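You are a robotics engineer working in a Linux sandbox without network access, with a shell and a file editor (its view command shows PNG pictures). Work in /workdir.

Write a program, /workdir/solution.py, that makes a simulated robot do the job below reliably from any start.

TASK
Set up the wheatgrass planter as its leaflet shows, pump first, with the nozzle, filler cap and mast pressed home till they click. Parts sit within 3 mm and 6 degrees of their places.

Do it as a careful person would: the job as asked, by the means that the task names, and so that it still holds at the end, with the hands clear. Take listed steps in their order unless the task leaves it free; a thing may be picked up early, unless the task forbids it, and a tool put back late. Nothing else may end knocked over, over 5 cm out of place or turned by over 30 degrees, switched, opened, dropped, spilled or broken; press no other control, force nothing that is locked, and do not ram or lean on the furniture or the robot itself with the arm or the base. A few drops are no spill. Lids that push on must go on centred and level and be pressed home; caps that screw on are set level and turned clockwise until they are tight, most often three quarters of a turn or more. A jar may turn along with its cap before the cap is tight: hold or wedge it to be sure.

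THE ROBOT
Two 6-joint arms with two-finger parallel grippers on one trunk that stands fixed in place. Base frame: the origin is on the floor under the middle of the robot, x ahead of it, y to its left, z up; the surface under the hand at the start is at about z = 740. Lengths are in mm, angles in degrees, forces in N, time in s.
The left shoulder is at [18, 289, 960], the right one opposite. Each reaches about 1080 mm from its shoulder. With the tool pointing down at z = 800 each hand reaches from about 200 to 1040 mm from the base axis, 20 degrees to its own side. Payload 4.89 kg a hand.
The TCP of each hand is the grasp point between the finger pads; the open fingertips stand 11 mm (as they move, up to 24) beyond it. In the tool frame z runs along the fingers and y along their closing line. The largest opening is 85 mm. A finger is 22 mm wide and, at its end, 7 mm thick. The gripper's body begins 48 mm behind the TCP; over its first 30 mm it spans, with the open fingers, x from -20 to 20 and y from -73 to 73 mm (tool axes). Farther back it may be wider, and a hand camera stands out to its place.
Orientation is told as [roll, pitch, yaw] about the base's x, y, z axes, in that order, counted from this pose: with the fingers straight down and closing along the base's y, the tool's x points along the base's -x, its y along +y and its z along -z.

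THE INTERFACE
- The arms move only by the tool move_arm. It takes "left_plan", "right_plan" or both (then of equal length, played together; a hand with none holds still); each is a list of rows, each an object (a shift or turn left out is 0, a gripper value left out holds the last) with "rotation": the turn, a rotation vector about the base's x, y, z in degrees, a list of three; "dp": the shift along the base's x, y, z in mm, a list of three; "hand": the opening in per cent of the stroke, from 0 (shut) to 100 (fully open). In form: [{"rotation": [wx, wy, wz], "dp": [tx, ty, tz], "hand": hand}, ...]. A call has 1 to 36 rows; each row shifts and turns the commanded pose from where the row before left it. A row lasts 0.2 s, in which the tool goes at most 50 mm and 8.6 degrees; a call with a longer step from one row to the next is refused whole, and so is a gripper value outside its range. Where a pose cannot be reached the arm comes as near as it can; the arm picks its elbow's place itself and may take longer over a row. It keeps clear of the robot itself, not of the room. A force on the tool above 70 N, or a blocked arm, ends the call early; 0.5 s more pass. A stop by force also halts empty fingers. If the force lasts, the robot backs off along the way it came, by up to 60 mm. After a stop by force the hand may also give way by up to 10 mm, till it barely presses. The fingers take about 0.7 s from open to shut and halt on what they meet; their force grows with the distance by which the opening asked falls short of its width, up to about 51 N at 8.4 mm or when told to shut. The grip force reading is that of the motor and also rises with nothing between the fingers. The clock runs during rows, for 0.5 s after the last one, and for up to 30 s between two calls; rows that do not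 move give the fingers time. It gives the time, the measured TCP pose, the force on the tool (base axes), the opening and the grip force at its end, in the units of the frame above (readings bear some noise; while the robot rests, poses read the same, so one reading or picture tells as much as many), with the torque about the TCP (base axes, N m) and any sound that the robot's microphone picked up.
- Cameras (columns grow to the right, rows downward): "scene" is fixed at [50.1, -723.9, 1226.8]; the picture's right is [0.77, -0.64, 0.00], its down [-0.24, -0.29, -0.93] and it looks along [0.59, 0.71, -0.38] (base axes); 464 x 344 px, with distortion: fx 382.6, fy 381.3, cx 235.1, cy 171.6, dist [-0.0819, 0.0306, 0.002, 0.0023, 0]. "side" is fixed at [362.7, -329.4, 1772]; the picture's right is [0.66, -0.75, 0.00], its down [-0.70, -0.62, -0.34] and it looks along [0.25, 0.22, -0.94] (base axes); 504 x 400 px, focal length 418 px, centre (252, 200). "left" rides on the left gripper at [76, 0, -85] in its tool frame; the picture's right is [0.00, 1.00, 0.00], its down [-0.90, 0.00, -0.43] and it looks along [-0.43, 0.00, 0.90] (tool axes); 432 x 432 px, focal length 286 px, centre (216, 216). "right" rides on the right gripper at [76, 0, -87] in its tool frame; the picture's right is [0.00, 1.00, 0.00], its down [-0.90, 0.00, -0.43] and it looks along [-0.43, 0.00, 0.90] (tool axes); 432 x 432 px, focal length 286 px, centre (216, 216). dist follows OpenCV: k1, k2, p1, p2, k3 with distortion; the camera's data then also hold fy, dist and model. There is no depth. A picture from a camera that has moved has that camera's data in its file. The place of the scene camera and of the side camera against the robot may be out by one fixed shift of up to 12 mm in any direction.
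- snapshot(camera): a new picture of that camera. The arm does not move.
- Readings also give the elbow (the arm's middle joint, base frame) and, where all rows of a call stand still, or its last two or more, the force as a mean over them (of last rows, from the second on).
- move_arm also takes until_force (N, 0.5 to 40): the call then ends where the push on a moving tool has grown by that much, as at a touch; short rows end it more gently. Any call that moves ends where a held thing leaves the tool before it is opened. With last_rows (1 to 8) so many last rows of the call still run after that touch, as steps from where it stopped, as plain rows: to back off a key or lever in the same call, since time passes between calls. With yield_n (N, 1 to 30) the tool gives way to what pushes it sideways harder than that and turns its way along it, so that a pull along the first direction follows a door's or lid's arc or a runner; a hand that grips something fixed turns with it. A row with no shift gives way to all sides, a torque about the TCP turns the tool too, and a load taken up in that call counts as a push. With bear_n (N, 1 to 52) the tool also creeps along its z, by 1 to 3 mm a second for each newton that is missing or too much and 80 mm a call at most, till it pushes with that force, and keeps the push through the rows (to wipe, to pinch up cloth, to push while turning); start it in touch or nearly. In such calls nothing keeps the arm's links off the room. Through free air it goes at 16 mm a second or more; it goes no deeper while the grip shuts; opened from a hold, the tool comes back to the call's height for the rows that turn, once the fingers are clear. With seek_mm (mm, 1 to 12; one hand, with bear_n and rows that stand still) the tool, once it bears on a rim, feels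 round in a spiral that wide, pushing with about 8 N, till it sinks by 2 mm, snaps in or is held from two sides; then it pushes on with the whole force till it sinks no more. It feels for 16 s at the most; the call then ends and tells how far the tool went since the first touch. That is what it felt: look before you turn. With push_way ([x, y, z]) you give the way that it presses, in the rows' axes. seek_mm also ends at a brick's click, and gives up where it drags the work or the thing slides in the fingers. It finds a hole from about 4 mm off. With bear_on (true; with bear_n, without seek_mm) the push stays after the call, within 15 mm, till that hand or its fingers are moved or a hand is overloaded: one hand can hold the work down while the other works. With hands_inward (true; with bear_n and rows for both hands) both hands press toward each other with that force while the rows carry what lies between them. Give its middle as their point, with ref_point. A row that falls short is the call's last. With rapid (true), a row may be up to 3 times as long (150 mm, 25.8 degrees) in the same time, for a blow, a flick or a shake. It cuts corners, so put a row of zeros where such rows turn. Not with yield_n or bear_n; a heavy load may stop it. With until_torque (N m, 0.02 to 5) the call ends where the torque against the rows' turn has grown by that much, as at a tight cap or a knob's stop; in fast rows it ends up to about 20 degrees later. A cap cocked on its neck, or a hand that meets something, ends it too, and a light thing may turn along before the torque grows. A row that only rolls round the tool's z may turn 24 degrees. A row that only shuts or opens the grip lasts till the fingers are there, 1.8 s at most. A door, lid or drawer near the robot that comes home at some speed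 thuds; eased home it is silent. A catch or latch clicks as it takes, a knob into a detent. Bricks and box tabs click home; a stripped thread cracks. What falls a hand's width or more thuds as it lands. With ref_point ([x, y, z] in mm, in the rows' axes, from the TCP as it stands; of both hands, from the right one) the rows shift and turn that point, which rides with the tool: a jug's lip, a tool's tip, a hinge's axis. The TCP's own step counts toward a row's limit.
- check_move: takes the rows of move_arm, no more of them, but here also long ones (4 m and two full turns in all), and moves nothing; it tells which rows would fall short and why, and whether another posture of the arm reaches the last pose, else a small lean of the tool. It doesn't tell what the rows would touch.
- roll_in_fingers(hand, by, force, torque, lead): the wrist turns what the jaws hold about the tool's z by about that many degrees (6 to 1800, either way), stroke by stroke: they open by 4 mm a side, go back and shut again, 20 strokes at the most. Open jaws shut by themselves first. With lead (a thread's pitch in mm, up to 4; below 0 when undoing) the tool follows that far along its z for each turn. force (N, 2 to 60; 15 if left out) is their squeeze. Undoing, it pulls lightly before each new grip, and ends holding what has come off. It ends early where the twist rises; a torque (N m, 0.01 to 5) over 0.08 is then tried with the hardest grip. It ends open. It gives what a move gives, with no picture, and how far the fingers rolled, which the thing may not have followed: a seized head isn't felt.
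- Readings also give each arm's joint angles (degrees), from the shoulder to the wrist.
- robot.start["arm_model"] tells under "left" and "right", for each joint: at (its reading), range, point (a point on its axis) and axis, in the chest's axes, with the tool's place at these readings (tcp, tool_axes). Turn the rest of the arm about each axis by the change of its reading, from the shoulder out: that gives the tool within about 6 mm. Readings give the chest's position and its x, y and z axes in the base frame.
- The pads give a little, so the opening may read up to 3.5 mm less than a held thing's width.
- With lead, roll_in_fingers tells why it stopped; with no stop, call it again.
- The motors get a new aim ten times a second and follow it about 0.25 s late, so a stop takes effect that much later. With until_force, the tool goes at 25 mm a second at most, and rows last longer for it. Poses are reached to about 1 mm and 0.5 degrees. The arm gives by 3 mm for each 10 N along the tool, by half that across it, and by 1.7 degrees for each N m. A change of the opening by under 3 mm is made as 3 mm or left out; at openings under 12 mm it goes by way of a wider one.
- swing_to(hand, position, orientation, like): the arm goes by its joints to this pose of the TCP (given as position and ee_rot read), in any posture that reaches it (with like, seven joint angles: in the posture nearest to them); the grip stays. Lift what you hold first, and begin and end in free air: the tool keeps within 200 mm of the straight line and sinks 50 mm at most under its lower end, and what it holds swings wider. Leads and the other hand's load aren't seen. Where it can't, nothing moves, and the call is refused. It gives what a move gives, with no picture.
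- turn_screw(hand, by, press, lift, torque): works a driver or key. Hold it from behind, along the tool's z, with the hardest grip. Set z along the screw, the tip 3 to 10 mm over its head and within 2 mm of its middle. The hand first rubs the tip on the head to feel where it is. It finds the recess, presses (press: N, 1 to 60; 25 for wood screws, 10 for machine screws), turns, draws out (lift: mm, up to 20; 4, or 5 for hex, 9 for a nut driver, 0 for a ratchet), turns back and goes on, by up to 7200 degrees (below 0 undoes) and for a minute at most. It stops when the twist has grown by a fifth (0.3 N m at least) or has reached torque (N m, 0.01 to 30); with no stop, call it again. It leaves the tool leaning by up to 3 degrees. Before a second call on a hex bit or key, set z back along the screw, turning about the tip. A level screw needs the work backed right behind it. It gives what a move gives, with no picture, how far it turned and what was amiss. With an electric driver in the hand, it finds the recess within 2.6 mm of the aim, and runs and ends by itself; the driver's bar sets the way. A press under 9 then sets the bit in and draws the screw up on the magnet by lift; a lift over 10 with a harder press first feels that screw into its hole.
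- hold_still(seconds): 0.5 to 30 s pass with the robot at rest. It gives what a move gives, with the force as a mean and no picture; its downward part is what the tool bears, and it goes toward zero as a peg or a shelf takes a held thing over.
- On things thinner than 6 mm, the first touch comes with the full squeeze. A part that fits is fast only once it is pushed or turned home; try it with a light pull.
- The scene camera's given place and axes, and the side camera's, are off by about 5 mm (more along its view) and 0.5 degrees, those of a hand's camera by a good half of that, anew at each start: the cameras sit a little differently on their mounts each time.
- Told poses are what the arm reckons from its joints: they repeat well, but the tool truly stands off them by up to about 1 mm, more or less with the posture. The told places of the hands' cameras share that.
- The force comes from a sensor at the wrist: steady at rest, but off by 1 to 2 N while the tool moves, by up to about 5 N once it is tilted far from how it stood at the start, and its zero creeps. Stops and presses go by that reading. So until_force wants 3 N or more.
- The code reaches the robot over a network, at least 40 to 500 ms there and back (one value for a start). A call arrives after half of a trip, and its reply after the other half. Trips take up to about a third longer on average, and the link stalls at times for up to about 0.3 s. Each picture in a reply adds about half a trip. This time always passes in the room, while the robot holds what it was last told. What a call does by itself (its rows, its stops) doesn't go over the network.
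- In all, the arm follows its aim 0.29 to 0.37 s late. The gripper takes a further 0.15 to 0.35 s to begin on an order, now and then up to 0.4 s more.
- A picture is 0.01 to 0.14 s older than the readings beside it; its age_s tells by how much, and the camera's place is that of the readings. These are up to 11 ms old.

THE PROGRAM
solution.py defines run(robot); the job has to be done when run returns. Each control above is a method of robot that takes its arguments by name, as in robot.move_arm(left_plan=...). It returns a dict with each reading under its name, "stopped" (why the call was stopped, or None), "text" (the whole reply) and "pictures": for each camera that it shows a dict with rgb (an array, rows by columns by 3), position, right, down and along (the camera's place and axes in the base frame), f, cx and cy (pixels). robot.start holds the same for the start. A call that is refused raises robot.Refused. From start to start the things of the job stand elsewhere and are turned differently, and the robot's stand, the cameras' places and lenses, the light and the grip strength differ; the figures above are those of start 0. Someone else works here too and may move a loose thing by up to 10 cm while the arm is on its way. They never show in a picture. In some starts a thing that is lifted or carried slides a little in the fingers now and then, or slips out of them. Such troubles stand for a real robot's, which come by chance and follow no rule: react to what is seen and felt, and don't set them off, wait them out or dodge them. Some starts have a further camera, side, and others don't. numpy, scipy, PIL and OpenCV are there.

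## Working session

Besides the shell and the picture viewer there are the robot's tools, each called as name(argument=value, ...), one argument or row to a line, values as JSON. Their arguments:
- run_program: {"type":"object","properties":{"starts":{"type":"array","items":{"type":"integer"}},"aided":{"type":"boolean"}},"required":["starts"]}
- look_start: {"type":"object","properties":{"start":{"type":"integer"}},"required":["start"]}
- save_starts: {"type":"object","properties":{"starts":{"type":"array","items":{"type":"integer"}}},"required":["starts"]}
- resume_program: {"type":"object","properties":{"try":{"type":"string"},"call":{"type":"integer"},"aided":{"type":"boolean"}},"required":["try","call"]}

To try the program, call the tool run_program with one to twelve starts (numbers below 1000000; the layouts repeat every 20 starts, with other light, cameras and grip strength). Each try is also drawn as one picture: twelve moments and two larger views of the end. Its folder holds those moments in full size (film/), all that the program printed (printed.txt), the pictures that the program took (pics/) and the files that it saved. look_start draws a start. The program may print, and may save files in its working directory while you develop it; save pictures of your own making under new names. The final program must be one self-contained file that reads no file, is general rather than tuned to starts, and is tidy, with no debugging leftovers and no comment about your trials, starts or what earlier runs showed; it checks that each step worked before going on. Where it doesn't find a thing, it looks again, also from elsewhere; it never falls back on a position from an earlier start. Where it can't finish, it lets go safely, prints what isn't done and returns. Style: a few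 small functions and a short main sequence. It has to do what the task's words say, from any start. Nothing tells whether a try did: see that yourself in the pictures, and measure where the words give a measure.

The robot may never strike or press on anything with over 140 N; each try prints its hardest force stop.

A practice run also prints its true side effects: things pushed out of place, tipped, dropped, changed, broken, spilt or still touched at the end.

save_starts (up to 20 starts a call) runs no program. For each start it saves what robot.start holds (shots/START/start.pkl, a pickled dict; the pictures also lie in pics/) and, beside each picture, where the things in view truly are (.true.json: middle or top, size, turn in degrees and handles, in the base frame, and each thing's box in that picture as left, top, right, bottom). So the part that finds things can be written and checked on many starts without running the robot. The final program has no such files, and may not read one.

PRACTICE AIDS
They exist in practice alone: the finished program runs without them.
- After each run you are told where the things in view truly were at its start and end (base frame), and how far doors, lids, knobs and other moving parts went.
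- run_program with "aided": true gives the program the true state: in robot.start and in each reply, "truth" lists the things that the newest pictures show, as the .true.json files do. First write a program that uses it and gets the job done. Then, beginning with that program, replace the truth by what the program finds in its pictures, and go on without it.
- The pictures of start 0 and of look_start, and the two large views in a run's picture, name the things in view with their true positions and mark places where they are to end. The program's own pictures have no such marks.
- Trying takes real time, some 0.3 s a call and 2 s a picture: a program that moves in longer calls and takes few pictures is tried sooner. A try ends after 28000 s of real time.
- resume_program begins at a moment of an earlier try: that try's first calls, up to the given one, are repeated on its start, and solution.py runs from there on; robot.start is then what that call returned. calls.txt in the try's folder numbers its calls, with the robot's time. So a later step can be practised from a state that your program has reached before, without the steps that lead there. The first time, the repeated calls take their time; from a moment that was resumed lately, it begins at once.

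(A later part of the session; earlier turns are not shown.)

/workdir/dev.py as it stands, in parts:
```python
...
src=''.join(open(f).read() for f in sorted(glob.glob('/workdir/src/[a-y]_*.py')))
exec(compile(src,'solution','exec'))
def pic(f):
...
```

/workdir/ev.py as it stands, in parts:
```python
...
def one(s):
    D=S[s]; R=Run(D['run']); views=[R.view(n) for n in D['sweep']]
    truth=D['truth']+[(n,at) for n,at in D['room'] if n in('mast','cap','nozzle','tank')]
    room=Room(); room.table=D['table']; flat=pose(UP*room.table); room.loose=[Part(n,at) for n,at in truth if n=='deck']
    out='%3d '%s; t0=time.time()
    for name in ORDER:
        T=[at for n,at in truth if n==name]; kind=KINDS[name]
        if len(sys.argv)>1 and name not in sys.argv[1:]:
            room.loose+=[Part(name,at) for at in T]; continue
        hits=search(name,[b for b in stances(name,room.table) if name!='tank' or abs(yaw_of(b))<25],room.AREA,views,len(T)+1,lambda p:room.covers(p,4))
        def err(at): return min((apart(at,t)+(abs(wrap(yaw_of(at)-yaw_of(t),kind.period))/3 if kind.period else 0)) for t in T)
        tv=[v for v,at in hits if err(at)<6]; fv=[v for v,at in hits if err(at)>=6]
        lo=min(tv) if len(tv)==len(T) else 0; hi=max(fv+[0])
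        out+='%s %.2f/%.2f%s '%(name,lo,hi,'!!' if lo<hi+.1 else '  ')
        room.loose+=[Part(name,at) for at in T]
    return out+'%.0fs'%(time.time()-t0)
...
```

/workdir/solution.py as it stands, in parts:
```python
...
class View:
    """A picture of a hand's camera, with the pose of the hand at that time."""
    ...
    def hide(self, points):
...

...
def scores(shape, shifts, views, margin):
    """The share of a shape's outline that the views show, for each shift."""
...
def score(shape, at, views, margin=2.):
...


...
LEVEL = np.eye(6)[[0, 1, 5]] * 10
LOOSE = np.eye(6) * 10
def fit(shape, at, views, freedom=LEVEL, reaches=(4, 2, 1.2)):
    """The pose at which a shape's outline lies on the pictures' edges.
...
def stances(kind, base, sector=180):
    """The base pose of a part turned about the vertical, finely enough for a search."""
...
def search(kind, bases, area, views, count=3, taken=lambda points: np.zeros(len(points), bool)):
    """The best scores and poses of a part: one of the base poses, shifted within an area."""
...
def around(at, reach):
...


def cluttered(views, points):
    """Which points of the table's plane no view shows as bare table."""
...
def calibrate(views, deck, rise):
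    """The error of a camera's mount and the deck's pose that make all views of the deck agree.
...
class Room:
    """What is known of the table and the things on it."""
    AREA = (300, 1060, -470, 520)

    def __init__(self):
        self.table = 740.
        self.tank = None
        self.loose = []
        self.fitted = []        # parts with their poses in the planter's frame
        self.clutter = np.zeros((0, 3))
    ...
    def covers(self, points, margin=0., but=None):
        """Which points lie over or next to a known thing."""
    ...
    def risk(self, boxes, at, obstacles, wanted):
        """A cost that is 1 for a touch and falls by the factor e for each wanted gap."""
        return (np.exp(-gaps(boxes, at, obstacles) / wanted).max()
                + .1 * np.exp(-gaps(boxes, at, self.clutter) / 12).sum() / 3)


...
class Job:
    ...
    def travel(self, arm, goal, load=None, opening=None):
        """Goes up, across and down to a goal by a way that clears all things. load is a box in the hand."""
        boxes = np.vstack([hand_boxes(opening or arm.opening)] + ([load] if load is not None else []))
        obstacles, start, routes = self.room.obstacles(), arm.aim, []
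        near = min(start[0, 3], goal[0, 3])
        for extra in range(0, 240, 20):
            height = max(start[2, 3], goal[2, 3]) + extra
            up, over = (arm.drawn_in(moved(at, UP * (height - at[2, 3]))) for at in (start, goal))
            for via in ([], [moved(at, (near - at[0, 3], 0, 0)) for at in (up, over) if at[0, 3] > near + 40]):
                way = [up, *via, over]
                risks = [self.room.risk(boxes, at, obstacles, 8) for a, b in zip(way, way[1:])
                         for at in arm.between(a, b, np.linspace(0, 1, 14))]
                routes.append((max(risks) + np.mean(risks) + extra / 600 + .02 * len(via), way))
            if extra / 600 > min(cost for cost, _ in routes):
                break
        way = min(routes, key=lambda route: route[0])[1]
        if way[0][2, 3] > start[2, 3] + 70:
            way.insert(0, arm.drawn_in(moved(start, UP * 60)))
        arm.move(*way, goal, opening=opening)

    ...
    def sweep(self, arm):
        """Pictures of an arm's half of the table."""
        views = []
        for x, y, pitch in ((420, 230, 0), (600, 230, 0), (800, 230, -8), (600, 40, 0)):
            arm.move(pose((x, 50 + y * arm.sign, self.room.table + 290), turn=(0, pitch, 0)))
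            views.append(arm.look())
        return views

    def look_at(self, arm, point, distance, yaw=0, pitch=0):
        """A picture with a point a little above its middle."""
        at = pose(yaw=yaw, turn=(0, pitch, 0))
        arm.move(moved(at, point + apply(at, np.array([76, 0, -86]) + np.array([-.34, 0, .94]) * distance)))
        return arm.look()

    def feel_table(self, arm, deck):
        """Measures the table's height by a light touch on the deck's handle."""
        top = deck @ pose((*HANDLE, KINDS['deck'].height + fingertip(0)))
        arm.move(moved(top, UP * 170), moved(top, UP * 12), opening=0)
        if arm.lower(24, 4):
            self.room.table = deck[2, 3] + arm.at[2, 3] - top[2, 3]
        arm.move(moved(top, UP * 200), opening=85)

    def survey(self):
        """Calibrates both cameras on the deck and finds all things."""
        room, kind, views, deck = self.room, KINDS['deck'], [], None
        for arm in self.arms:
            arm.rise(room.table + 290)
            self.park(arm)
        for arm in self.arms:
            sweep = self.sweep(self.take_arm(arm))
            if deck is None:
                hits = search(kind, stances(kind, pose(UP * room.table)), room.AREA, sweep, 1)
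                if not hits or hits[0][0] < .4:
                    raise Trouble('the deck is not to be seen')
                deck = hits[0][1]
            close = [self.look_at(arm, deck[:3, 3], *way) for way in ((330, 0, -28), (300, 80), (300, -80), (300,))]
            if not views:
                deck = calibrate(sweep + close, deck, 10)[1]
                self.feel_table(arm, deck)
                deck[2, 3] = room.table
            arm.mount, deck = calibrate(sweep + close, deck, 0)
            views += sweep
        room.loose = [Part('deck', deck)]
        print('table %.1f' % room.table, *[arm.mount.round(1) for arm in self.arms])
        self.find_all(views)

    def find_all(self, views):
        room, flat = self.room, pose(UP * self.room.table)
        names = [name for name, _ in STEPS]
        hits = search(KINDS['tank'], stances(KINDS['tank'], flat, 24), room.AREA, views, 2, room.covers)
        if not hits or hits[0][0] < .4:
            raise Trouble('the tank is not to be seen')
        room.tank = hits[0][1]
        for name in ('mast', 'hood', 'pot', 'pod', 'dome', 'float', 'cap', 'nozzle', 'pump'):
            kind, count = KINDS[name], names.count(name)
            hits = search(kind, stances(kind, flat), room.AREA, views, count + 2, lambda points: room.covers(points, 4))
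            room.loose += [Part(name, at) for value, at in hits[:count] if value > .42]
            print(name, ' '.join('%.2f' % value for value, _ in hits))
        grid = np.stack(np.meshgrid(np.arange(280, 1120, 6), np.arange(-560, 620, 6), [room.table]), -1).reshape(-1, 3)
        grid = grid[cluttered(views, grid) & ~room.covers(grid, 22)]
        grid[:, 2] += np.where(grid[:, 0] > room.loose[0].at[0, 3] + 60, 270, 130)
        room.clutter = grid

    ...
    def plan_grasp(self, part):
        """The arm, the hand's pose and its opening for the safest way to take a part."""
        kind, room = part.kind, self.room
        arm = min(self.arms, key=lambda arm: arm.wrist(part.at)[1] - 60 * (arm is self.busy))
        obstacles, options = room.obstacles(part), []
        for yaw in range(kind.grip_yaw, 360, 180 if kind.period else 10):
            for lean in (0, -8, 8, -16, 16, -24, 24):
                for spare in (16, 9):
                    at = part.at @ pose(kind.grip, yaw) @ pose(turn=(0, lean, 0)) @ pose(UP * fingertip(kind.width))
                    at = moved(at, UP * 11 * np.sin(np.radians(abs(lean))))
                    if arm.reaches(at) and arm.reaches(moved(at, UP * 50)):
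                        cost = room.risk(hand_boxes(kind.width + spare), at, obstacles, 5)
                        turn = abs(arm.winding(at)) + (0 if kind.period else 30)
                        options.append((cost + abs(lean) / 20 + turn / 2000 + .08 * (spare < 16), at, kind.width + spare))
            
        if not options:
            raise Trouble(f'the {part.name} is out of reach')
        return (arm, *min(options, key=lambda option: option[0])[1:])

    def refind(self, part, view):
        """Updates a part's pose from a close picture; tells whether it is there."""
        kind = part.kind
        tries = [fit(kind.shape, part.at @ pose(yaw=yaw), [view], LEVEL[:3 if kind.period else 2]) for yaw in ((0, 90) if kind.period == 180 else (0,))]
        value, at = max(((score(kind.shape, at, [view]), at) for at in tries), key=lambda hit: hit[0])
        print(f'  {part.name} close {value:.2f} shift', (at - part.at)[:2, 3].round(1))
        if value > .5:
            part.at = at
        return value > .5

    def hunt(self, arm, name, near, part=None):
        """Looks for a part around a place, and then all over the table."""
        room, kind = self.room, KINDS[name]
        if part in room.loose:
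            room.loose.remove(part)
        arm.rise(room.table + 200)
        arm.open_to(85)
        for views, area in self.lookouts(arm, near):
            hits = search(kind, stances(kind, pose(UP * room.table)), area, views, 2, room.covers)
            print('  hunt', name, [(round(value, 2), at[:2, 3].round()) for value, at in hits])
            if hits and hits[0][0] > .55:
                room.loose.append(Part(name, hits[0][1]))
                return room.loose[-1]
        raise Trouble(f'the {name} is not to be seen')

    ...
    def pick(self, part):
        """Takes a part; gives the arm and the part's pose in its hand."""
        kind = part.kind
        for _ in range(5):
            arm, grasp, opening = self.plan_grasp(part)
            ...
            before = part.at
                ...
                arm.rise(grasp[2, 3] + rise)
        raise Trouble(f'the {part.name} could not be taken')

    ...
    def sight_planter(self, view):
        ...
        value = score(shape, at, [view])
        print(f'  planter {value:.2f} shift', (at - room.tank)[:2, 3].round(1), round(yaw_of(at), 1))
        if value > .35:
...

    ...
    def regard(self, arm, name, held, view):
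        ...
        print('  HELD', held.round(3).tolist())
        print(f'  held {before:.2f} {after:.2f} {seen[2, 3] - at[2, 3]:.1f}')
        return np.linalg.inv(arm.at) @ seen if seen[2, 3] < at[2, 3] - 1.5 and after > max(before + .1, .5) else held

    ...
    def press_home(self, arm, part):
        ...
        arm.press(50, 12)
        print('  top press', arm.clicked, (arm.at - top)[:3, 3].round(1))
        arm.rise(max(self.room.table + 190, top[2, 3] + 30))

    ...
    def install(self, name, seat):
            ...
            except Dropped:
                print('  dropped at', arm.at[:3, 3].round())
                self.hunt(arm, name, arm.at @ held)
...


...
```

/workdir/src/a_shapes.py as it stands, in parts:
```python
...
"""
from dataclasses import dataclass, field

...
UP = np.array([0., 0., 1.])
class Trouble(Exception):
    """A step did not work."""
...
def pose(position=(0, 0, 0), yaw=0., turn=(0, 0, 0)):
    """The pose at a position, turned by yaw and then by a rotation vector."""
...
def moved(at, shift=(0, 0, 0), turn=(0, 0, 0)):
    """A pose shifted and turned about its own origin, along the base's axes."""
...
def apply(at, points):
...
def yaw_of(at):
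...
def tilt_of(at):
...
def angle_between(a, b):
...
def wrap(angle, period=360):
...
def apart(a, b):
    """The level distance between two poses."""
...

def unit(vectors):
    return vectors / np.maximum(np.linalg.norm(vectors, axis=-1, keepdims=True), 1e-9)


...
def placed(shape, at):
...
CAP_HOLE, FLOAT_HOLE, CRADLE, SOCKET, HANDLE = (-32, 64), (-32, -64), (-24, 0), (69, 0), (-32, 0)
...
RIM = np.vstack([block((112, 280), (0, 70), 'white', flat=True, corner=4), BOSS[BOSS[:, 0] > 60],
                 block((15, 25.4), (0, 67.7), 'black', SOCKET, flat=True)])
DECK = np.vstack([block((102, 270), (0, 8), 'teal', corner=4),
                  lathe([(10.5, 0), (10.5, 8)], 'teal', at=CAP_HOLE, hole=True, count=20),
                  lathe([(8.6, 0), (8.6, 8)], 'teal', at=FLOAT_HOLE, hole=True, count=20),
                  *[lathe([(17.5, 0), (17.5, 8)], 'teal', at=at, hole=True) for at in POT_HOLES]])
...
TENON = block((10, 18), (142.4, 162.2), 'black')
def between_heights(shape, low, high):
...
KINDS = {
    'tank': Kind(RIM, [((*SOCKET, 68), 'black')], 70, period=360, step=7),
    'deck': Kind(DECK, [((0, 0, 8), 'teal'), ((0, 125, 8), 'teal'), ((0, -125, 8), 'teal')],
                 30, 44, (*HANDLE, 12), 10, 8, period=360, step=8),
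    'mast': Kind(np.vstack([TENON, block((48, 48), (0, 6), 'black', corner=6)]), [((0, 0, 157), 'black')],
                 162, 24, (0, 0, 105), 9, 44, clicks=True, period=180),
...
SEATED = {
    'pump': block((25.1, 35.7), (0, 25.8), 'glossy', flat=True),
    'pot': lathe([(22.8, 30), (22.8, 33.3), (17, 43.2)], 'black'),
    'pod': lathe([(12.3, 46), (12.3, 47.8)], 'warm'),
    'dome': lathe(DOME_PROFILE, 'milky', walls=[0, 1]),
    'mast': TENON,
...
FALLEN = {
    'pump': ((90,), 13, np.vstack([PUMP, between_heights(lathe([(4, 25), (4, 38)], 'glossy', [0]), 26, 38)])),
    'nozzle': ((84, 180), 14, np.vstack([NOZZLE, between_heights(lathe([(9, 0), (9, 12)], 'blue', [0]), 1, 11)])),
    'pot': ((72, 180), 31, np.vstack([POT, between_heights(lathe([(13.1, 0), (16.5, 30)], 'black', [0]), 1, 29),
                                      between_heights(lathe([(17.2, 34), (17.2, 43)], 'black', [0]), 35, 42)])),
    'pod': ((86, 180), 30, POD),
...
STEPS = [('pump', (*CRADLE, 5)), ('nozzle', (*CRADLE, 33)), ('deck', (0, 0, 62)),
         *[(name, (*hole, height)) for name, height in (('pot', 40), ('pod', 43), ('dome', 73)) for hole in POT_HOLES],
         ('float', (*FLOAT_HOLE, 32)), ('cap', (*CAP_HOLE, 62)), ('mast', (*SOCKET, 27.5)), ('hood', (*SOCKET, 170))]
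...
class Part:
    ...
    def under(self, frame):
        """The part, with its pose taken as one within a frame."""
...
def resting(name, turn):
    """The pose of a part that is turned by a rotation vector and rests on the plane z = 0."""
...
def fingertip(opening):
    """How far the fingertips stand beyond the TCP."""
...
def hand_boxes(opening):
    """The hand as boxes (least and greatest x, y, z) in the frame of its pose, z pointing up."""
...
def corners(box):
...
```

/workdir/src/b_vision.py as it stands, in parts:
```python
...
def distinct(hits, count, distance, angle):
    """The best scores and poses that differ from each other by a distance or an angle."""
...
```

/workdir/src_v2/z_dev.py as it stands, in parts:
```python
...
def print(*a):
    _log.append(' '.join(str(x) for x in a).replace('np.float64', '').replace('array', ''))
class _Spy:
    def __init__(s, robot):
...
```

```bash
cd /workdir && cat > src/c_arm.py <<'E'


# ---------------------------------------------------------------- the arms

class Dropped(Trouble):
    """The part has left the fingers."""


def rows_along(path):
    return [{'dp': (b[:3, 3] - a[:3, 3]).tolist(),
             'rotation': Rotation.from_matrix(b[:3, :3] @ a[:3, :3].T).as_rotvec(degrees=True).tolist()}
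            for a, b in zip(path, path[1:])]


class Arm:
    """One arm with its hand and camera. The hand's pose has z up and its camera towards -x."""
    STRETCH = 808

    def __init__(self, robot, side):
        self.robot, self.side = robot, side
        self.sign = 1 if side == 'left' else -1
        self.base = np.add(robot.start['chest position'], robot.start['arm_model'][side]['point'][0])
        self.mount = np.zeros(6)
        self.load = None        # the part in the fingers, with its pose in the hand's frame
        self.clicked = False
        self.read(robot.start)
        self.aim = self.at

    def read(self, reply):
        self.at = pose(reply[self.side + '_position'])
        self.at[:3, :3] = Rotation.from_euler('xyz', reply[self.side + '_ee_rot'], degrees=True).as_matrix()
        self.opening, self.force = reply[self.side + '_grip_width'], reply[self.side + '_ft_force'][2]
        self.gripping = reply[self.side + '_finger_force'] > 3
        self.clicked |= any(sound in str(reply.get('heard')) for sound in ('snap', 'click'))

    def look(self):
        picture = self.robot.snapshot(camera=self.side)['pictures'][self.side]
        return View(picture, self.at, self.opening, self.mount)

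    def wrist(self, at):
        """The wrist's bearing from the shoulder, the arm's stretch and the wrist's height over the hand."""
        offset = at[:3, 3] + 242 * at[:3, 2] - self.base
        level = max(np.hypot(*offset[:2]), 140)
        bearing = np.arctan2(offset[1], offset[0]) + self.sign * np.arcsin(133 / level)
        lean = np.arctan2(at[0, 2] * np.cos(bearing) + at[1, 2] * np.sin(bearing), at[2, 2])
        out, up = np.sqrt(level ** 2 - 133 ** 2) - 100 * np.cos(lean), offset[2] + 100 * np.sin(lean)
        return np.degrees(bearing), np.hypot(out, up), min(up, offset[2]) + self.base[2] - at[2, 3]

    def winding(self, at):
        """The hand's yaw as the last joint reaches it."""
        bearing = self.wrist(at)[0]
        return bearing + wrap(yaw_of(at) - bearing)

    def reaches(self, at):
        bearing, stretch, height = self.wrist(at)
        return stretch < self.STRETCH and height > 130 and abs(wrap(yaw_of(at) - bearing)) < 165

    def confirms(self, at):
        """Whether the robot, too, finds a pose with a leaning hand within reach."""
        if tilt_of(at) < 10:
            return True
        path = self.between(self.aim, self.drawn_in(moved(at, UP * 120)), np.linspace(0, 1, 8)) + [at]
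        return 'every row is in reach' in self.robot.check_move(**{self.side + '_plan': rows_along(path)})['text']

    def drawn_in(self, at):
        """The pose, brought towards the shoulder as far as it is beyond reach."""
        while self.wrist(at)[1] > self.STRETCH:
            at = moved(at, unit((self.base - at[:3, 3]) * (1, 1, 0)) * 3)
        return at

    def between(self, start, goal, shares):
        """Poses on the way from one to another, turning the way that the last joint allows."""
        ends = np.array([[*at[:3, 3], self.winding(at),
                          *Rotation.from_matrix((at @ pose(yaw=-yaw_of(at)))[:3, :3]).as_rotvec(degrees=True)]
                         for at in (start, goal)])
        return [pose(values[:3], values[3], values[4:]) for values in ends[0] + np.outer(shares, ends[1] - ends[0])]

    def rows(self, *goals):
        """Rows that lead through the goals, easing into and out of each stretch."""
        path = [self.aim]
        for goal in goals:
            start = path[-1]
            turn = abs(self.winding(goal) - self.winding(start)) + 70 * np.linalg.norm(goal[:3, 2] - start[:3, 2])
            count = int(1.5 * max(np.linalg.norm(goal[:3, 3] - start[:3, 3]) / 45, turn / 8)) + 1
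            shares = np.arange(1, count + 1) / count
            path += self.between(start, goal, shares ** 2 * (3 - 2 * shares))
        return rows_along(path)

    def play(self, rows, **options):
        """Plays rows; tells whether they were cut short."""
        for first in range(0, len(rows), 36):
            reply = self.robot.move_arm(**{self.side + '_plan': rows[first:first + 36]}, **options)
            self.read(reply)
            for row in rows[first:first + 36]:
                self.aim = moved(self.aim, row.get('dp', (0, 0, 0)), row.get('rotation', (0, 0, 0)))
            short = bool(reply['stopped']) or not close_to(self.aim, self.at, 4, 3)
            if short or 'bear_n' in options:
                self.aim = moved(self.at, -UP * .3 * max(self.force, 0))    # the arm gives under a load
            if self.load and ('left the tool' in str(reply['stopped']) or not self.gripping):
                raise Dropped(f'the {self.load.name} slipped out of the fingers')
            if short:
                return True
        return False

    def move(self, *goals, opening=None):
        rows = self.rows(*goals)
        if opening is not None:
            rows[0]['hand'] = min(opening / .85, 100)
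        if self.play(rows) and close_to(self.at, goals[-1], 25, 10):
            self.play(self.rows(goals[-1]))
        if not close_to(self.at, goals[-1], 5, 4):
            raise Trouble(f'the {self.side} arm did not get where it was sent')

    def rise(self, height):
        if height > self.at[2, 3]:
            self.move(self.drawn_in(moved(self.aim, UP * (height - self.aim[2, 3]))))

    def lower(self, depth, force=5):
        """Goes down by a depth at most, and tells whether it touched something on the way."""
        count = int(depth / 4) + 1
        return self.play([{'dp': [0, 0, -depth / count]}] * count, until_force=force)

    def press(self, force, **options):
        self.play([{}] * 10, bear_n=force, push_way=[0, 0, -1], **options)
        self.play(self.rows(self.at))

    def open_to(self, opening):
        self.load = None
        self.play([{'hand': min(opening / .85, 100)}])
E
cat > src/d_job.py <<'E'


# ---------------------------------------------------------------- the room

def gaps(boxes, at, points):
    """For each box of a hand that comes down from above, the distance to the nearest of some points."""
    points = points[np.linalg.norm(points[:, :2] - at[:2, 3], axis=1) < 230]
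    if tilt_of(at) > 10:
        points = np.vstack([points - UP * depth for depth in (0, 20, 45, 90, 160)])
    local = (points - at[:3, 3]) @ at[:3, :3]
    beyond = np.maximum(np.maximum(boxes[:, None, ::2] - local, (local - boxes[:, None, 1::2]) * (1, 1, 0)), 0)
    return np.linalg.norm(beyond, axis=2).min(1, initial=99)


def covered(parts, points, margin=0.):
    """Which points lie over or next to one of some parts."""
    inside = np.zeros(len(points), bool)
    for part in parts:
        frame = np.linalg.inv(pose(part.at[:3, 3], yaw_of(part.at)))
        extent, offsets = apply(frame, part.points())[:, :2], apply(frame, points)[:, :2]
        inside |= ((offsets > extent.min(0) - margin) & (offsets < extent.max(0) + margin)).all(1)
    return inside


class Room:
    """What is known of the table and the things on it."""
    AREA = (270, 1090, -480, 540)

    def __init__(self):
        self.table = 740.
        self.tank = None
        self.loose = []
        self.fitted = []        # parts with their poses in the planter's frame
        self.clutter = np.zeros((0, 3))

    @property
    def decked(self):
        return any(part.name == 'deck' for part in self.fitted)

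    def parts(self):
        planter = [] if self.tank is None else [Part('tank', self.tank)]
        return planter + [part.under(self.tank) for part in self.fitted] + self.loose

    def obstacles(self, but=None):
        points = np.vstack([np.zeros((0, 3))] + [part.points() for part in self.parts() if part is not but])
        return np.unique((points / 2).round() * 2, axis=0)

    def risk(self, boxes, at, obstacles, wanted):
        """A cost that is 1 for a touch and falls by the factor e for each wanted gap."""
        return (np.exp(-gaps(boxes, at, obstacles) / wanted).max()
                + np.exp(-gaps(boxes, at, self.clutter) / 12).sum() / 30)

    def stock(self, views):
        """Finds the tank and the loose parts, and marks what else stands on the table."""
        bases = [base for base in stances('tank', self.table) if abs(yaw_of(base)) < 25]
        hits = search('tank', bases, self.AREA, views, 1, lambda points: covered(self.loose, points))
        if not hits or hits[0][0] < .4:
            raise Trouble('the tank is not to be seen')
        self.tank = hits[0][1]
        for name in list(KINDS)[2:]:
            count = sum(name == step for step, _ in STEPS)
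            hits = search(name, stances(name, self.table), self.AREA, views, count,
                          lambda points: covered(self.parts(), points, 4))
            self.loose += [Part(name, at) for value, at in hits if value > .5]
            note(name, ' '.join('%.2f' % value for value, _ in hits))
        grid = np.stack(np.meshgrid(np.arange(280, 1120, 6), np.arange(-560, 620, 6), [self.table]), -1).reshape(-1, 3)
        self.clutter = grid[cluttered(views, grid) & ~covered(self.parts(), grid, 22)]
        self.clutter[:, 2] += np.where(self.clutter[:, 0] > self.loose[0].at[0, 3] + 60, 270, 130)

    def spot(self, name, area, views):
        """A part that is not accounted for, standing or fallen, on the table or in the planter; or None."""
        known = [part for part in self.parts() if part.name == name]
        hits = search(name, stances(name, self.table, True), area, views, 1,
                      lambda points: covered(self.parts(), points, -4))
        hits += search(name, stances(name, self.table + (70 if self.decked else 4), True), area, views, 1,
                       lambda points: covered(known, points) | ~covered(self.parts()[:1], points))
        note('  spot', name, [(round(value, 2), at[:3, 3].round(), round(tilt_of(at))) for value, at in hits])
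        value, at = max(hits, key=lambda hit: hit[0], default=(0, None))
        return Part(name, at, views) if value > .5 else None

    def free_places(self, near):
        """A few places with much bare table around them."""
        grid = np.stack(np.meshgrid(np.arange(360, 900, 30), self.tank[1, 3] + np.arange(-360, 300, 30)), -1).reshape(-1, 2)
        things = np.vstack([self.obstacles(), self.clutter])[:, :2]
        free = np.array([np.linalg.norm(things - place, axis=1).min() for place in grid])
        merit = np.minimum(free, 130) - np.linalg.norm(grid - near[:2, 3], axis=1) / 20
        places = [(value, pose((*place, self.table))) for value, place, gap in zip(merit, grid, free) if gap > 45]
        return [at for _, at in distinct(places, 5, 80, 360)]


# ---------------------------------------------------------------- ways to hold a part

MOST_LEAN = 56


def sag(at, width, boxes=slice(None)):
    """The height of the lowest corner of the hand."""
    return min(apply(at, corners(box))[:, 2].min() for box in hand_boxes(width)[boxes])


def grasps(part):
    """The hand's poses that hold a part, each with the width between the fingers."""
    kind = part.kind
    if part.upright:
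        grip, depth, leans, turn = kind.grip, 0, range(-32, 33, 8), 180
        floor = apply(part.at, grip)[2]
    else:
        grip, depth, leans, turn = (0, 0, FALLEN[part.name][1]), 7, range(-180, 180, 5), 90
        floor = part.points()[:, 2].min() + 1.5
    for yaw in range(0, 360, turn if kind.period else 10):
        frame, width = part.at @ pose(grip, yaw), kind.width
        if abs(frame[2, 1]) > .05:
            continue
        if not part.upright:
            width = np.ptp(between_heights(part.shape, grip[2] - 14, grip[2] + 14)[:, :3] @ pose(yaw=yaw)[:3, 1])
        for lean in leans:
            at = frame @ pose(turn=(0, lean, 0)) @ pose(UP * (fingertip(width) - depth))
            if tilt_of(at) < MOST_LEAN and sag(at, width) > floor - 10:
                yield moved(at, UP * max(floor - sag(at, width), 0)), width


def footing(load, width):
    """The most upright pose in which the hand can leave its load on the plane z = 0, or None."""
    for tilt in (0, 90, -90, 180) if load.name in FALLEN else (0,):
        rest = resting(load.name, tilt * load.at[1, :3])
        hand = rest @ np.linalg.inv(load.at)
        if tilt_of(hand) < MOST_LEAN and sag(hand, width) > (-7 if tilt else 1):
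            return moved(rest, UP * max(1 - sag(hand, width), 0))
    return None


def fit_to_place(load):
    """Whether a part can go to its seat as it is held; only the tall ones leave room for a leaning hand."""
    return tilt_of(load.at) < (MOST_LEAN if load.name in ('deck', 'mast', 'hood') else 10)


# ---------------------------------------------------------------- the job

class Job:
    def __init__(self, robot):
        self.arms = [Arm(robot, side) for side in ('left', 'right')]
        self.arm = self.arms[0]     # the one at work
        self.room = Room()

    # ------------------------------------------------------------ getting about

    def park(self, arm):
        arm.rise(self.room.table + 290 if self.room.tank is None else self.room.table + 240)
        arm.move(pose((430, 430 * arm.sign, self.room.table + 300)))

    def use(self, arm):
        """Makes an arm the one at work, with the other one out of its way."""
        if arm is not self.arm:
            self.park(self.arm)
        self.arm = arm
        return arm

    def travel(self, goal, opening=None):
        """Goes up, across and down to a goal by a way that clears all things."""
        arm, routes = self.arm, []
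        boxes, obstacles, start = hand_boxes(opening or arm.opening), self.room.obstacles(), arm.aim
        if arm.load:
            boxes = np.vstack([boxes, np.stack([arm.load.points().min(0), arm.load.points().max(0)], 1).ravel()])
        near = min(start[0, 3], goal[0, 3])
        for extra in range(0, 240, 20):
            height = max(start[2, 3], goal[2, 3]) + extra
            up, over = (arm.drawn_in(moved(at, UP * (height - at[2, 3]))) for at in (start, goal))
            for via in ([], [moved(at, (near - at[0, 3], 0, 0)) for at in (up, over) if at[0, 3] > near + 40]):
                way = [up, *via, over]
                risks = [self.room.risk(boxes, at, obstacles, 8) for a, b in zip(way, way[1:])
                         for at in arm.between(a, b, np.linspace(0, 1, 14))]
                routes.append((max(risks) + np.mean(risks) + extra / 600 + .02 * len(via), way))
            if extra / 600 > min(cost for cost, _ in routes):
                break
        way = min(routes, key=lambda route: route[0])[1]
        if way[0][2, 3] > start[2, 3] + 70 and apart(way[0], start) > 1:
            way.insert(0, arm.drawn_in(moved(start, UP * 60)))
        if way[-1][2, 3] > goal[2, 3] + 70 and apart(way[-1], goal) > 1:
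            way.append(arm.drawn_in(moved(goal, UP * 60)))
        arm.move(*way, goal, opening=opening)

    # ------------------------------------------------------------ finding things

    def sweep(self, arm, yaw=0):
        """Pictures of an arm's half of the table."""
        views = []
        self.use(arm).rise(self.room.table + 290)
        for x, y, pitch in ((400, 230, 0), (600, 230, 0), (800, 230, -8), (600, 40, 0)):
            at = pose((x, 50 + y * arm.sign, self.room.table + 290), yaw, (0, pitch, 0))
            arm.move(arm.drawn_in(at), opening=85)
            views.append(arm.look())
        return views

    def look_at(self, point, distance, yaw=0, pitch=0):
        """A picture with a point a little above its middle."""
        at = pose(yaw=yaw, turn=(0, pitch, 0))
        offset = np.array([76, 0, -86]) + np.array([-.34, 0, .94]) * distance
        self.arm.move(self.arm.drawn_in(moved(at, point + apply(at, offset))))
        return self.arm.look()

    def look_around(self, near):
        """Two pictures of what lies around a place."""
        views = []
        for shift in (-60, 60):
            at = pose((near[0, 3] + 10, near[1, 3] + shift, self.room.table + 240))
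            self.travel(self.arm.drawn_in(at), None if self.arm.load else 85)
            views.append(self.arm.look())
        return views

    def feel_table(self, deck):
        """Measures the table's height by a light touch on the deck's handle."""
        arm, top = self.arm, deck @ pose((*HANDLE, KINDS['deck'].height + fingertip(0)))
        arm.move(moved(top, UP * 170), moved(top, UP * 12), opening=0)
        if arm.lower(24, 4):
            self.room.table = deck[2, 3] + arm.at[2, 3] - top[2, 3]
        arm.move(moved(top, UP * 200), opening=85)

    def survey(self):
        """Calibrates both cameras on the deck and finds all things."""
        room, views, deck = self.room, [], None
        self.park(self.arms[1])
        for arm in self.arms:
            sweep = self.sweep(arm)
            if deck is None:
                hits = search('deck', stances('deck', room.table), room.AREA, sweep)
                if not hits or hits[0][0] < .25:
                    raise Trouble('the deck is not to be seen')
                deck = hits[0][1]
            close = [self.look_at(deck[:3, 3], *way) for way in ((330, 0, -28), (300, 80), (300, -80), (300,))]
            if not views:
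                deck = calibrate(sweep + close, deck, 10)[1]
                self.feel_table(deck)
                deck[2, 3] = room.table
            arm.mount, deck = calibrate(sweep + close, deck, 0)
            views += sweep
        room.loose = [Part('deck', deck)]
        note('table %.1f' % room.table, *[arm.mount.round(1) for arm in self.arms])
        room.stock(views)

    def lookouts(self, near):
        """Pictures to search, each set with its area: around a place, and then the whole table."""
        if near is not None:
            yield self.look_around(near), around(near, 160)
        for yaw in (0, 50):
            arms = sorted(self.arms, key=lambda arm: arm is not self.arm)
            yield [view for arm in arms for view in self.sweep(arm, -yaw * arm.sign)], self.room.AREA

    def find(self, name, near=None):
        """Looks for a missing part, and for those near it that are no longer as they stood."""
        room = self.room
        for views, area in self.lookouts(near):
            for other in [part for part in room.loose if near is not None and apart(part.at, near) < 110]:
                if score(other.shape, other.at, views) < .3:
                    room.loose.remove(other)
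                    room.loose.append(room.spot(other.name, around(other.at, 110), views) or other)
            part = room.spot(name, area, views)
            if part:
                room.loose.append(part)
                return part
        raise Trouble(f'the {name} is not to be seen')

    def refind(self, part, view):
        """Updates a part's pose from a close picture; tells whether it is there."""
        bases = stances(part.name, part.points()[:, 2].min(), fallen=bool(part.views))
        centre = pose(apply(part.at, part.kind.spots[0][0])) if not part.upright else part.at
        hits = search(part.name, bases, around(centre, 14), part.views + [view])
        there = bool(hits) and hits[0][0] > .5 and score(Part(part.name, hits[0][1]).shape, hits[0][1], [view]) > .25
        note(f'  {part.name} close', [(round(v, 2), (at - part.at)[:2, 3].round(1), round(tilt_of(at))) for v, at in hits])
        if there:
            part.at = hits[0][1]
        return there

    def sight_planter(self, views, may_search=True):
        """Updates the planter's pose; if it is not where it stood, it is looked for."""
        room = self.room
        shape = np.vstack([RIM, placed(DECK, pose(UP * 62))]) if room.decked else RIM
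        for view in views:
            for part in [part.under(room.tank) for part in room.fitted[3:]] + self.carried(view.hand):
                view.hide(part.points())
        tries = [room.tank]
        if not may_search:
            shifts = np.stack(np.meshgrid(np.arange(-120, 121, 6), np.arange(-120, 121, 6), [0.]), -1).reshape(-1, 3)
            for yaw in range(-32, 33, 4):
                turned = moved(room.tank, turn=(0, 0, yaw))
                tries.append(moved(turned, shifts[scores(placed(shape[::4], turned), shifts, views, 5).argmax()]))
        fits = [fit(shape, at, views, LEVEL, (4, 2, 1.2) if may_search else (8, 4, 2, 1.2)) for at in tries]
        value, at = max(((score(shape, at, views), at) for at in fits), key=lambda hit: hit[0])
        note(f'  planter {value:.2f}', (at - room.tank)[:2, 3].round(1), round(yaw_of(at), 1))
        if value > .35:
            room.tank = at
        elif may_search:
            self.sight_planter(self.look_around(room.tank), False)
        else:
            raise Trouble('the planter is not to be seen')

    def carried(self, hand):
        return [self.arm.load.under(hand)] if self.arm.load else []

    # ------------------------------------------------------------ picking

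    def options(self, part, arm, failed=()):
        """The ways in which an arm can take a part, cheapest first: cost, pose, width and opening."""
        options, obstacles = [], self.room.obstacles(part)
        for at, width in grasps(part):
            load = Part(part.name, np.linalg.inv(at) @ part.at)
            rest = pose() if fit_to_place(load) else footing(load, width)
            if rest is not None and arm.reaches(at) and arm.reaches(moved(at, UP * 50)):
                cost = (tilt_of(at) / (20 if part.upright else 300) + tilt_of(rest) / 150 + abs(arm.winding(at)) / 2000
                        + any(close_to(at, other, 8, 25) for other in failed))
                if cost < min((option[0] for option in options), default=9) + .3:
                    options += [(cost + extra + self.room.risk(hand_boxes(width + spare), at, obstacles, 5),
                                 at, width, width + spare) for spare, extra in ((16, 0), (9, .08))]
        return sorted(options, key=lambda option: option[0])

    def plan_grasp(self, part, failed):
        """Chooses the arm and gives the hand's pose and opening for the safest way to take a part."""
        arms = sorted(self.arms, key=lambda arm: arm.wrist(pose(part.at[:3, 3]))[1] - 60 * (arm is self.arm))
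        for arm in arms:
            for cost, at, width, opening in self.options(part, arm, failed)[:24]:
                if self.use(arm).confirms(at):
                    note(f'  plan {cost:.2f} lean {tilt_of(at):.0f}')
                    return at, opening
        raise Trouble(f'the {part.name} is out of reach')

    def grip(self, part, at, width):
        """Comes down around a part and shuts the fingers on it; tells whether they hold it."""
        arm, start, opening = self.arm, self.arm.aim, self.arm.opening
        arm.move(moved(at, UP * (start[2, 3] - at[2, 3])))
        if not arm.lower(start[2, 3] - at[2, 3]) or arm.at[2, 3] < at[2, 3] + 1.5:
            arm.open_to(width - part.kind.squeeze)
            if arm.gripping and -4.5 < arm.opening - width < 3:
                held = np.linalg.inv(arm.at) @ part.at
                held[1, 3] -= apply(held, part.kind.grip)[1]
                arm.load = Part(part.name, held)
                return True
            arm.open_to(opening)
        note('  grip failed', (arm.at - at)[:3, 3].round(1))
        arm.rise(start[2, 3])
        return False

    def pick(self, part):
        failed = []
        for _ in range(8):
            planned, opening = self.plan_grasp(part, failed)
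            clearance = part.points()[:, 2].max() + 14 - sag(planned, opening, slice(1))
            self.travel(self.arm.drawn_in(moved(planned, UP * clearance)), opening)
            if self.refind(part, self.arm.look()):
                at, width = min(grasps(part), key=lambda way: apart(way[0], planned) + angle_between(way[0], planned))
                if not close_to(at, planned, 6, 15):
                    continue
                if self.grip(part, at, width):
                    self.room.loose.remove(part)
                    return
                failed.append(at)
            self.room.loose.remove(part)
            part = self.find(part.name, part.at)
        raise Trouble(f'the {part.name} could not be taken')

    def set_aside(self):
        """Puts the load on a free place of the table, as upright as the hand can bring it."""
        arm, room, load, options = self.arm, self.room, self.arm.load, []
        rest, obstacles, opening = footing(load, arm.opening), room.obstacles(), arm.opening + 14
        for place in room.free_places(arm.at) if rest is not None else []:
            for yaw in range(0, 360, 30):
                part = Part(load.name, place @ pose(yaw=yaw) @ rest)
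                at = part.at @ np.linalg.inv(load.at)
                if arm.reaches(moved(at, UP * 80)) and arm.reaches(at) and arm.reaches(pose(place[:3, 3] + UP * 120)):
                    cost = room.risk(hand_boxes(opening), at, obstacles, 12) + abs(arm.winding(at) - arm.winding(arm.at)) / 900
                    if tilt_of(rest) == 90:
                        cost += min((option[0] for option in self.options(part, arm)), default=9)
                    options.append((cost, at, part))
        for cost, at, part in sorted(options, key=lambda option: option[0])[:24]:
            if arm.confirms(at):
                note(f'  aside {cost:.2f}', part.at[:3, 3].round(), round(tilt_of(part.at)), round(tilt_of(at)))
                self.travel(moved(at, UP * 25))
                arm.lower(27 if part.upright else 25, 4)
                arm.open_to(opening)
                arm.rise(at[2, 3] + 80)
                room.loose.append(part)
                return part
        raise Trouble(f'there is no room to put the {load.name} down')

    # ------------------------------------------------------------ placing

    def plan_place(self, seat):
        """The load with that pose in the planter's frame which leaves most room for the hand."""
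        arm, room, load, options = self.arm, self.room, self.arm.load, []
        obstacles, period = room.obstacles(), load.kind.period
        for yaw in range(0, 360, period) if period else yaw_of(load.at) + np.arange(0, 360, 15):
            at = room.tank @ pose(seat, yaw) @ np.linalg.inv(load.at)
            if arm.reaches(at):
                cost = room.risk(hand_boxes(arm.opening + 8), at, obstacles, 3)
                options.append((cost + abs(wrap(yaw_of(at) - yaw_of(room.tank))) / 500, yaw))
        return Part(load.name, pose(seat, min(options)[1])) if options else None

    def regard_load(self, view):
        """Corrects the load's pose for a slide between the fingers."""
        arm = self.arm
        shape, at = TENON if arm.load.name == 'mast' else arm.load.kind.shape, arm.at @ arm.load.at
        seen = fit(shape, at, [view], LOOSE[2:3], (10, 3, 1.5))
        before, after = score(shape, at, [view]), score(shape, seen, [view])
        note('  HELD', arm.load.at.round(3).tolist())
        note(f'  held {before:.2f} {after:.2f} {seen[2, 3] - at[2, 3]:.1f}')
        if seen[2, 3] < at[2, 3] - 2 and after > max(before + .15, .45):
            arm.load.at = np.linalg.inv(arm.at) @ seen

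    def insert(self, target):
        """Brings the load into its seat by touch; tells whether it is down."""
        arm, room, kind = self.arm, self.room, target.kind

        def hand(rise=0.):
            return moved(room.tank @ target.at @ np.linalg.inv(arm.load.at), UP * rise)

        def gap():
            return arm.at[2, 3] - hand()[2, 3]

        self.travel(arm.drawn_in(hand(max(kind.entry + 25, room.table + 190 - hand()[2, 3]))))
        view = arm.look()
        self.regard_load(view)
        if target.name != 'hood':
            self.sight_planter([view])
        if apart(arm.at, hand()) > 5:
            self.travel(hand(kind.entry + 25))
        arm.move(hand(gap()), hand(kind.entry + 14))
        arm.clicked = False
        touched = arm.lower(kind.entry + 19)
        note('  touch', touched, (arm.at - hand())[:3, 3].round(1))
        if not touched:
            return False
        for options in ({}, {'seek_mm': 4}):
            if kind.clicks or gap() > 2.5:
                arm.press(35 if kind.clicks else 9, **options)
                note('  press', options, arm.clicked, (arm.at - hand())[:3, 3].round(1))
            if not arm.clicked and gap() > 2.5:
                self.regard_load(arm.look())
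            if arm.clicked or gap() < (9 if target.name == 'nozzle' else 2.5):
                return True
        return False

    def press_home(self, target):
        """Presses a part with the shut fingertips till it clicks."""
        arm = self.arm
        top = pose(apply(self.room.tank @ target.at, UP * (target.kind.height + fingertip(0))), yaw_of(arm.at))
        for force in (44, 52):
            if not arm.clicked:
                arm.move(moved(top, UP * 45), moved(top, UP * 22), opening=0)
                arm.lower(26)
                arm.press(force)
                note('  top press', arm.clicked, (arm.at - top)[:3, 3].round(1))
                arm.rise(max(self.room.table + 190, top[2, 3] + 45))

    def is_seated(self, target, views):
        shape, at = SEATED.get(target.name, target.kind.shape), self.room.tank @ target.at
        seen = fit(shape, at, views, LEVEL[:3 if target.kind.period else 2], (3, 1.5))
        note(f'  seated {score(shape, seen, views):.2f}', (seen - at)[:2, 3].round(1))
        return score(shape, seen, views) > .35 and close_to(seen, at, 4, 6)

    def place(self, target):
        """Sets the load in its seat and lets go; tells whether it is seen there."""
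        arm, room, kind = self.arm, self.room, target.kind
        for _ in range(3):
            if self.insert(target):
                break
            arm.rise(arm.at[2, 3] + kind.entry + 25)
            self.sight_planter(self.look_around(room.tank), False)
        else:
            raise Trouble(f'the {target.name} does not go into its seat')
        clear = max(room.table + 190, (room.tank @ target.at)[2, 3] + kind.height + 55)
        arm.open_to(arm.opening + 8)
        arm.rise(clear)
        if kind.clicks:
            self.press_home(target)
        room.fitted.append(target)
        view = arm.look()
        if not (self.is_seated(target, [view]) or self.is_seated(target, self.look_around(room.tank @ target.at))):
            room.fitted.remove(target)
            return False
        if kind.clicks and not arm.clicked:
            print(f'The {target.name} is in its seat, but no click was heard.')
        if target.name not in ('mast', 'hood'):
            self.sight_planter([view])
        return True

    def install(self, name, seat):
        room = self.room
        for _ in range(8):
            known = [part for part in room.loose if part.name == name]
            self.pick(min(known, key=lambda part: (not part.upright, part.at[1, 3])) if known else self.find(name))
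            try:
                target = self.plan_place(seat) if fit_to_place(self.arm.load) else None
                if target is None:
                    self.set_aside()
                elif self.place(target):
                    return
                else:
                    self.find(name, room.tank @ target.at)
            except Dropped:
                near, self.arm.load = self.arm.at @ self.arm.load.at, None
                note('  dropped at', near[:3, 3].round())
                self.find(name, near)
        raise Trouble(f'the {name} could not be fitted')

    def stand_clear(self, errors):
        """Puts down what the hand still holds and takes the arm away."""
        with suppress(*errors):
            if self.arm.load:
                self.set_aside()
        with suppress(*errors):
            if self.arm.load:
                self.arm.lower(self.arm.at[2, 3] - self.room.table)
                self.arm.open_to(self.arm.opening + 14)
            self.park(self.arm)


def run(robot):
    job, errors = Job(robot), (Trouble, robot.Refused)
    try:
        job.survey()
        for name, seat in STEPS:
            note(name, seat)
            job.install(name, seat)
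        print('The planter is set up.')
    except errors as trouble:
        print(f'Stopped: {trouble}. Not fitted:', ', '.join(name for name, _ in STEPS[len(job.room.fitted):]))
    job.stand_clear(errors)
E
python3 - <<'E'
s=open('src/a_shapes.py').read()
s=s.replace("from dataclasses import","from contextlib import suppress\nfrom dataclasses import")
s=s.replace('''def unit(''','''def close_to(a, b, distance, angle):
    return np.linalg.norm(a[:3, 3] - b[:3, 3]) < distance and angle_between(a, b) < angle


def unit(''')
open('src/a_shapes.py','w').write(s)
s=open('src/z_dev.py').read()
s=s.replace("class _Spy:","note = print\nclass _Spy:")
open('src/z_dev.py','w').write(s)
s=open('dev.py').read()
s=s.replace("exec(compile(src,'solution','exec'))","note=print\nexec(compile(src,'solution','exec'))")
open('dev.py','w').write(s)
s=open('ev.py').read()
s=s.replace("room.covers(p,4)","covered(room.loose,p,4)")
open('ev.py','w').write(s)
E
cat > build.sh <<'E'
#!/bin/sh
# note(...) lines are development logging; the final build drops them
cd /workdir; if [ "$1" = final ]; then cat src/[a-y]_*.py | grep -v '^ *note(' > solution.py; else cat src/[a-z]_*.py > solution.py; fi; python3 -m py_compile solution.py && wc -l solution.py
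E
./build.sh; export OMP_NUM_THREADS=1 OPENBLAS_NUM_THREADS=1; python3 ev.py
```

```text
1255 solution.py
 21 tank 0.91/0.00   mast 0.67/0.00   hood 0.90/0.42   pot 0.87/0.00   pod 0.93/0.00   dome 0.76/0.39   float 0.97/0.21   cap 0.95/0.33   nozzle 0.97/0.17   pump 0.88/0.00   52s
 22 tank 0.81/0.00   mast 0.71/0.00   hood 0.86/0.44   pot 0.87/0.00   pod 0.92/0.00   dome 0.87/0.22   float 0.97/0.16   cap 0.90/0.14   nozzle 1.00/0.15   pump 0.80/0.50   44s
 23 tank 0.86/0.00   mast 0.75/0.00   hood 0.82/0.42   pot 0.81/0.44   pod 0.86/0.00   dome 0.88/0.31   float 0.97/0.28   cap 0.91/0.00   nozzle 0.99/0.06   pump 0.66/0.00   55s
 24 tank 0.87/0.00   mast 0.73/0.24   hood 0.85/0.48   pot 0.83/0.31   pod 0.88/0.24   dome 0.80/0.27   float 0.99/0.17   cap 0.00/0.23!! nozzle 0.94/0.18   pump 0.00/0.51!! 45s
 25 tank 0.78/0.25   mast 0.53/0.19   hood 0.83/0.42   pot 0.86/0.40   pod 0.89/0.27   dome 0.82/0.24   float 0.92/0.30   cap 0.94/0.00   nozzle 1.00/0.16   pump 0.91/0.27   48s
 26 tank 0.79/0.34   mast 0.75/0.00   hood 0.79/0.53   pot 0.74/0.00   pod 0.88/0.23   dome 0.81/0.27   float 0.98/0.24   cap 0.78/0.29   nozzle 1.00/0.19   pump 0.72/0.00   44s
 27 tank 0.89/0.00   mast 0.60/0.00   hood 0.91/0.24   pot 0.79/0.00   pod 0.92/0.00   dome 0.75/0.30   float 1.00/0.27   cap 0.90/0.20   nozzle 1.00/0.12   pump 0.81/0.47   48s
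 28 tank 0.88/0.00   mast 0.72/0.30   hood 0.88/0.51   pot 0.83/0.16   pod 0.85/0.45   dome 0.87/0.26   float 0.99/0.20   cap 0.91/0.29   nozzle 0.95/0.20   pump 0.78/0.45   48s
 29 tank 0.89/0.00   mast 0.80/0.30   hood 0.89/0.48   pot 0.89/0.32   pod 0.84/0.00   dome 0.66/0.33   float 0.96/0.24   cap 0.83/0.21   nozzle 1.00/0.21   pump 0.85/0.52   38s
 32 tank 0.65/0.25   mast 0.63/0.00   hood 0.84/0.44   pot 0.81/0.00   pod 0.69/0.00   dome 0.88/0.30   float 0.86/0.29   cap 0.89/0.00   nozzle 0.97/0.00   pump 0.75/0.29   52s
 33 tank 0.79/0.14   mast 0.64/0.00   hood 0.89/0.64   pot 0.85/0.25   pod 0.91/0.00   dome 0.83/0.28   float 0.95/0.20   cap 0.88/0.00   nozzle 0.95/0.00   pump 0.92/0.31   48s
```

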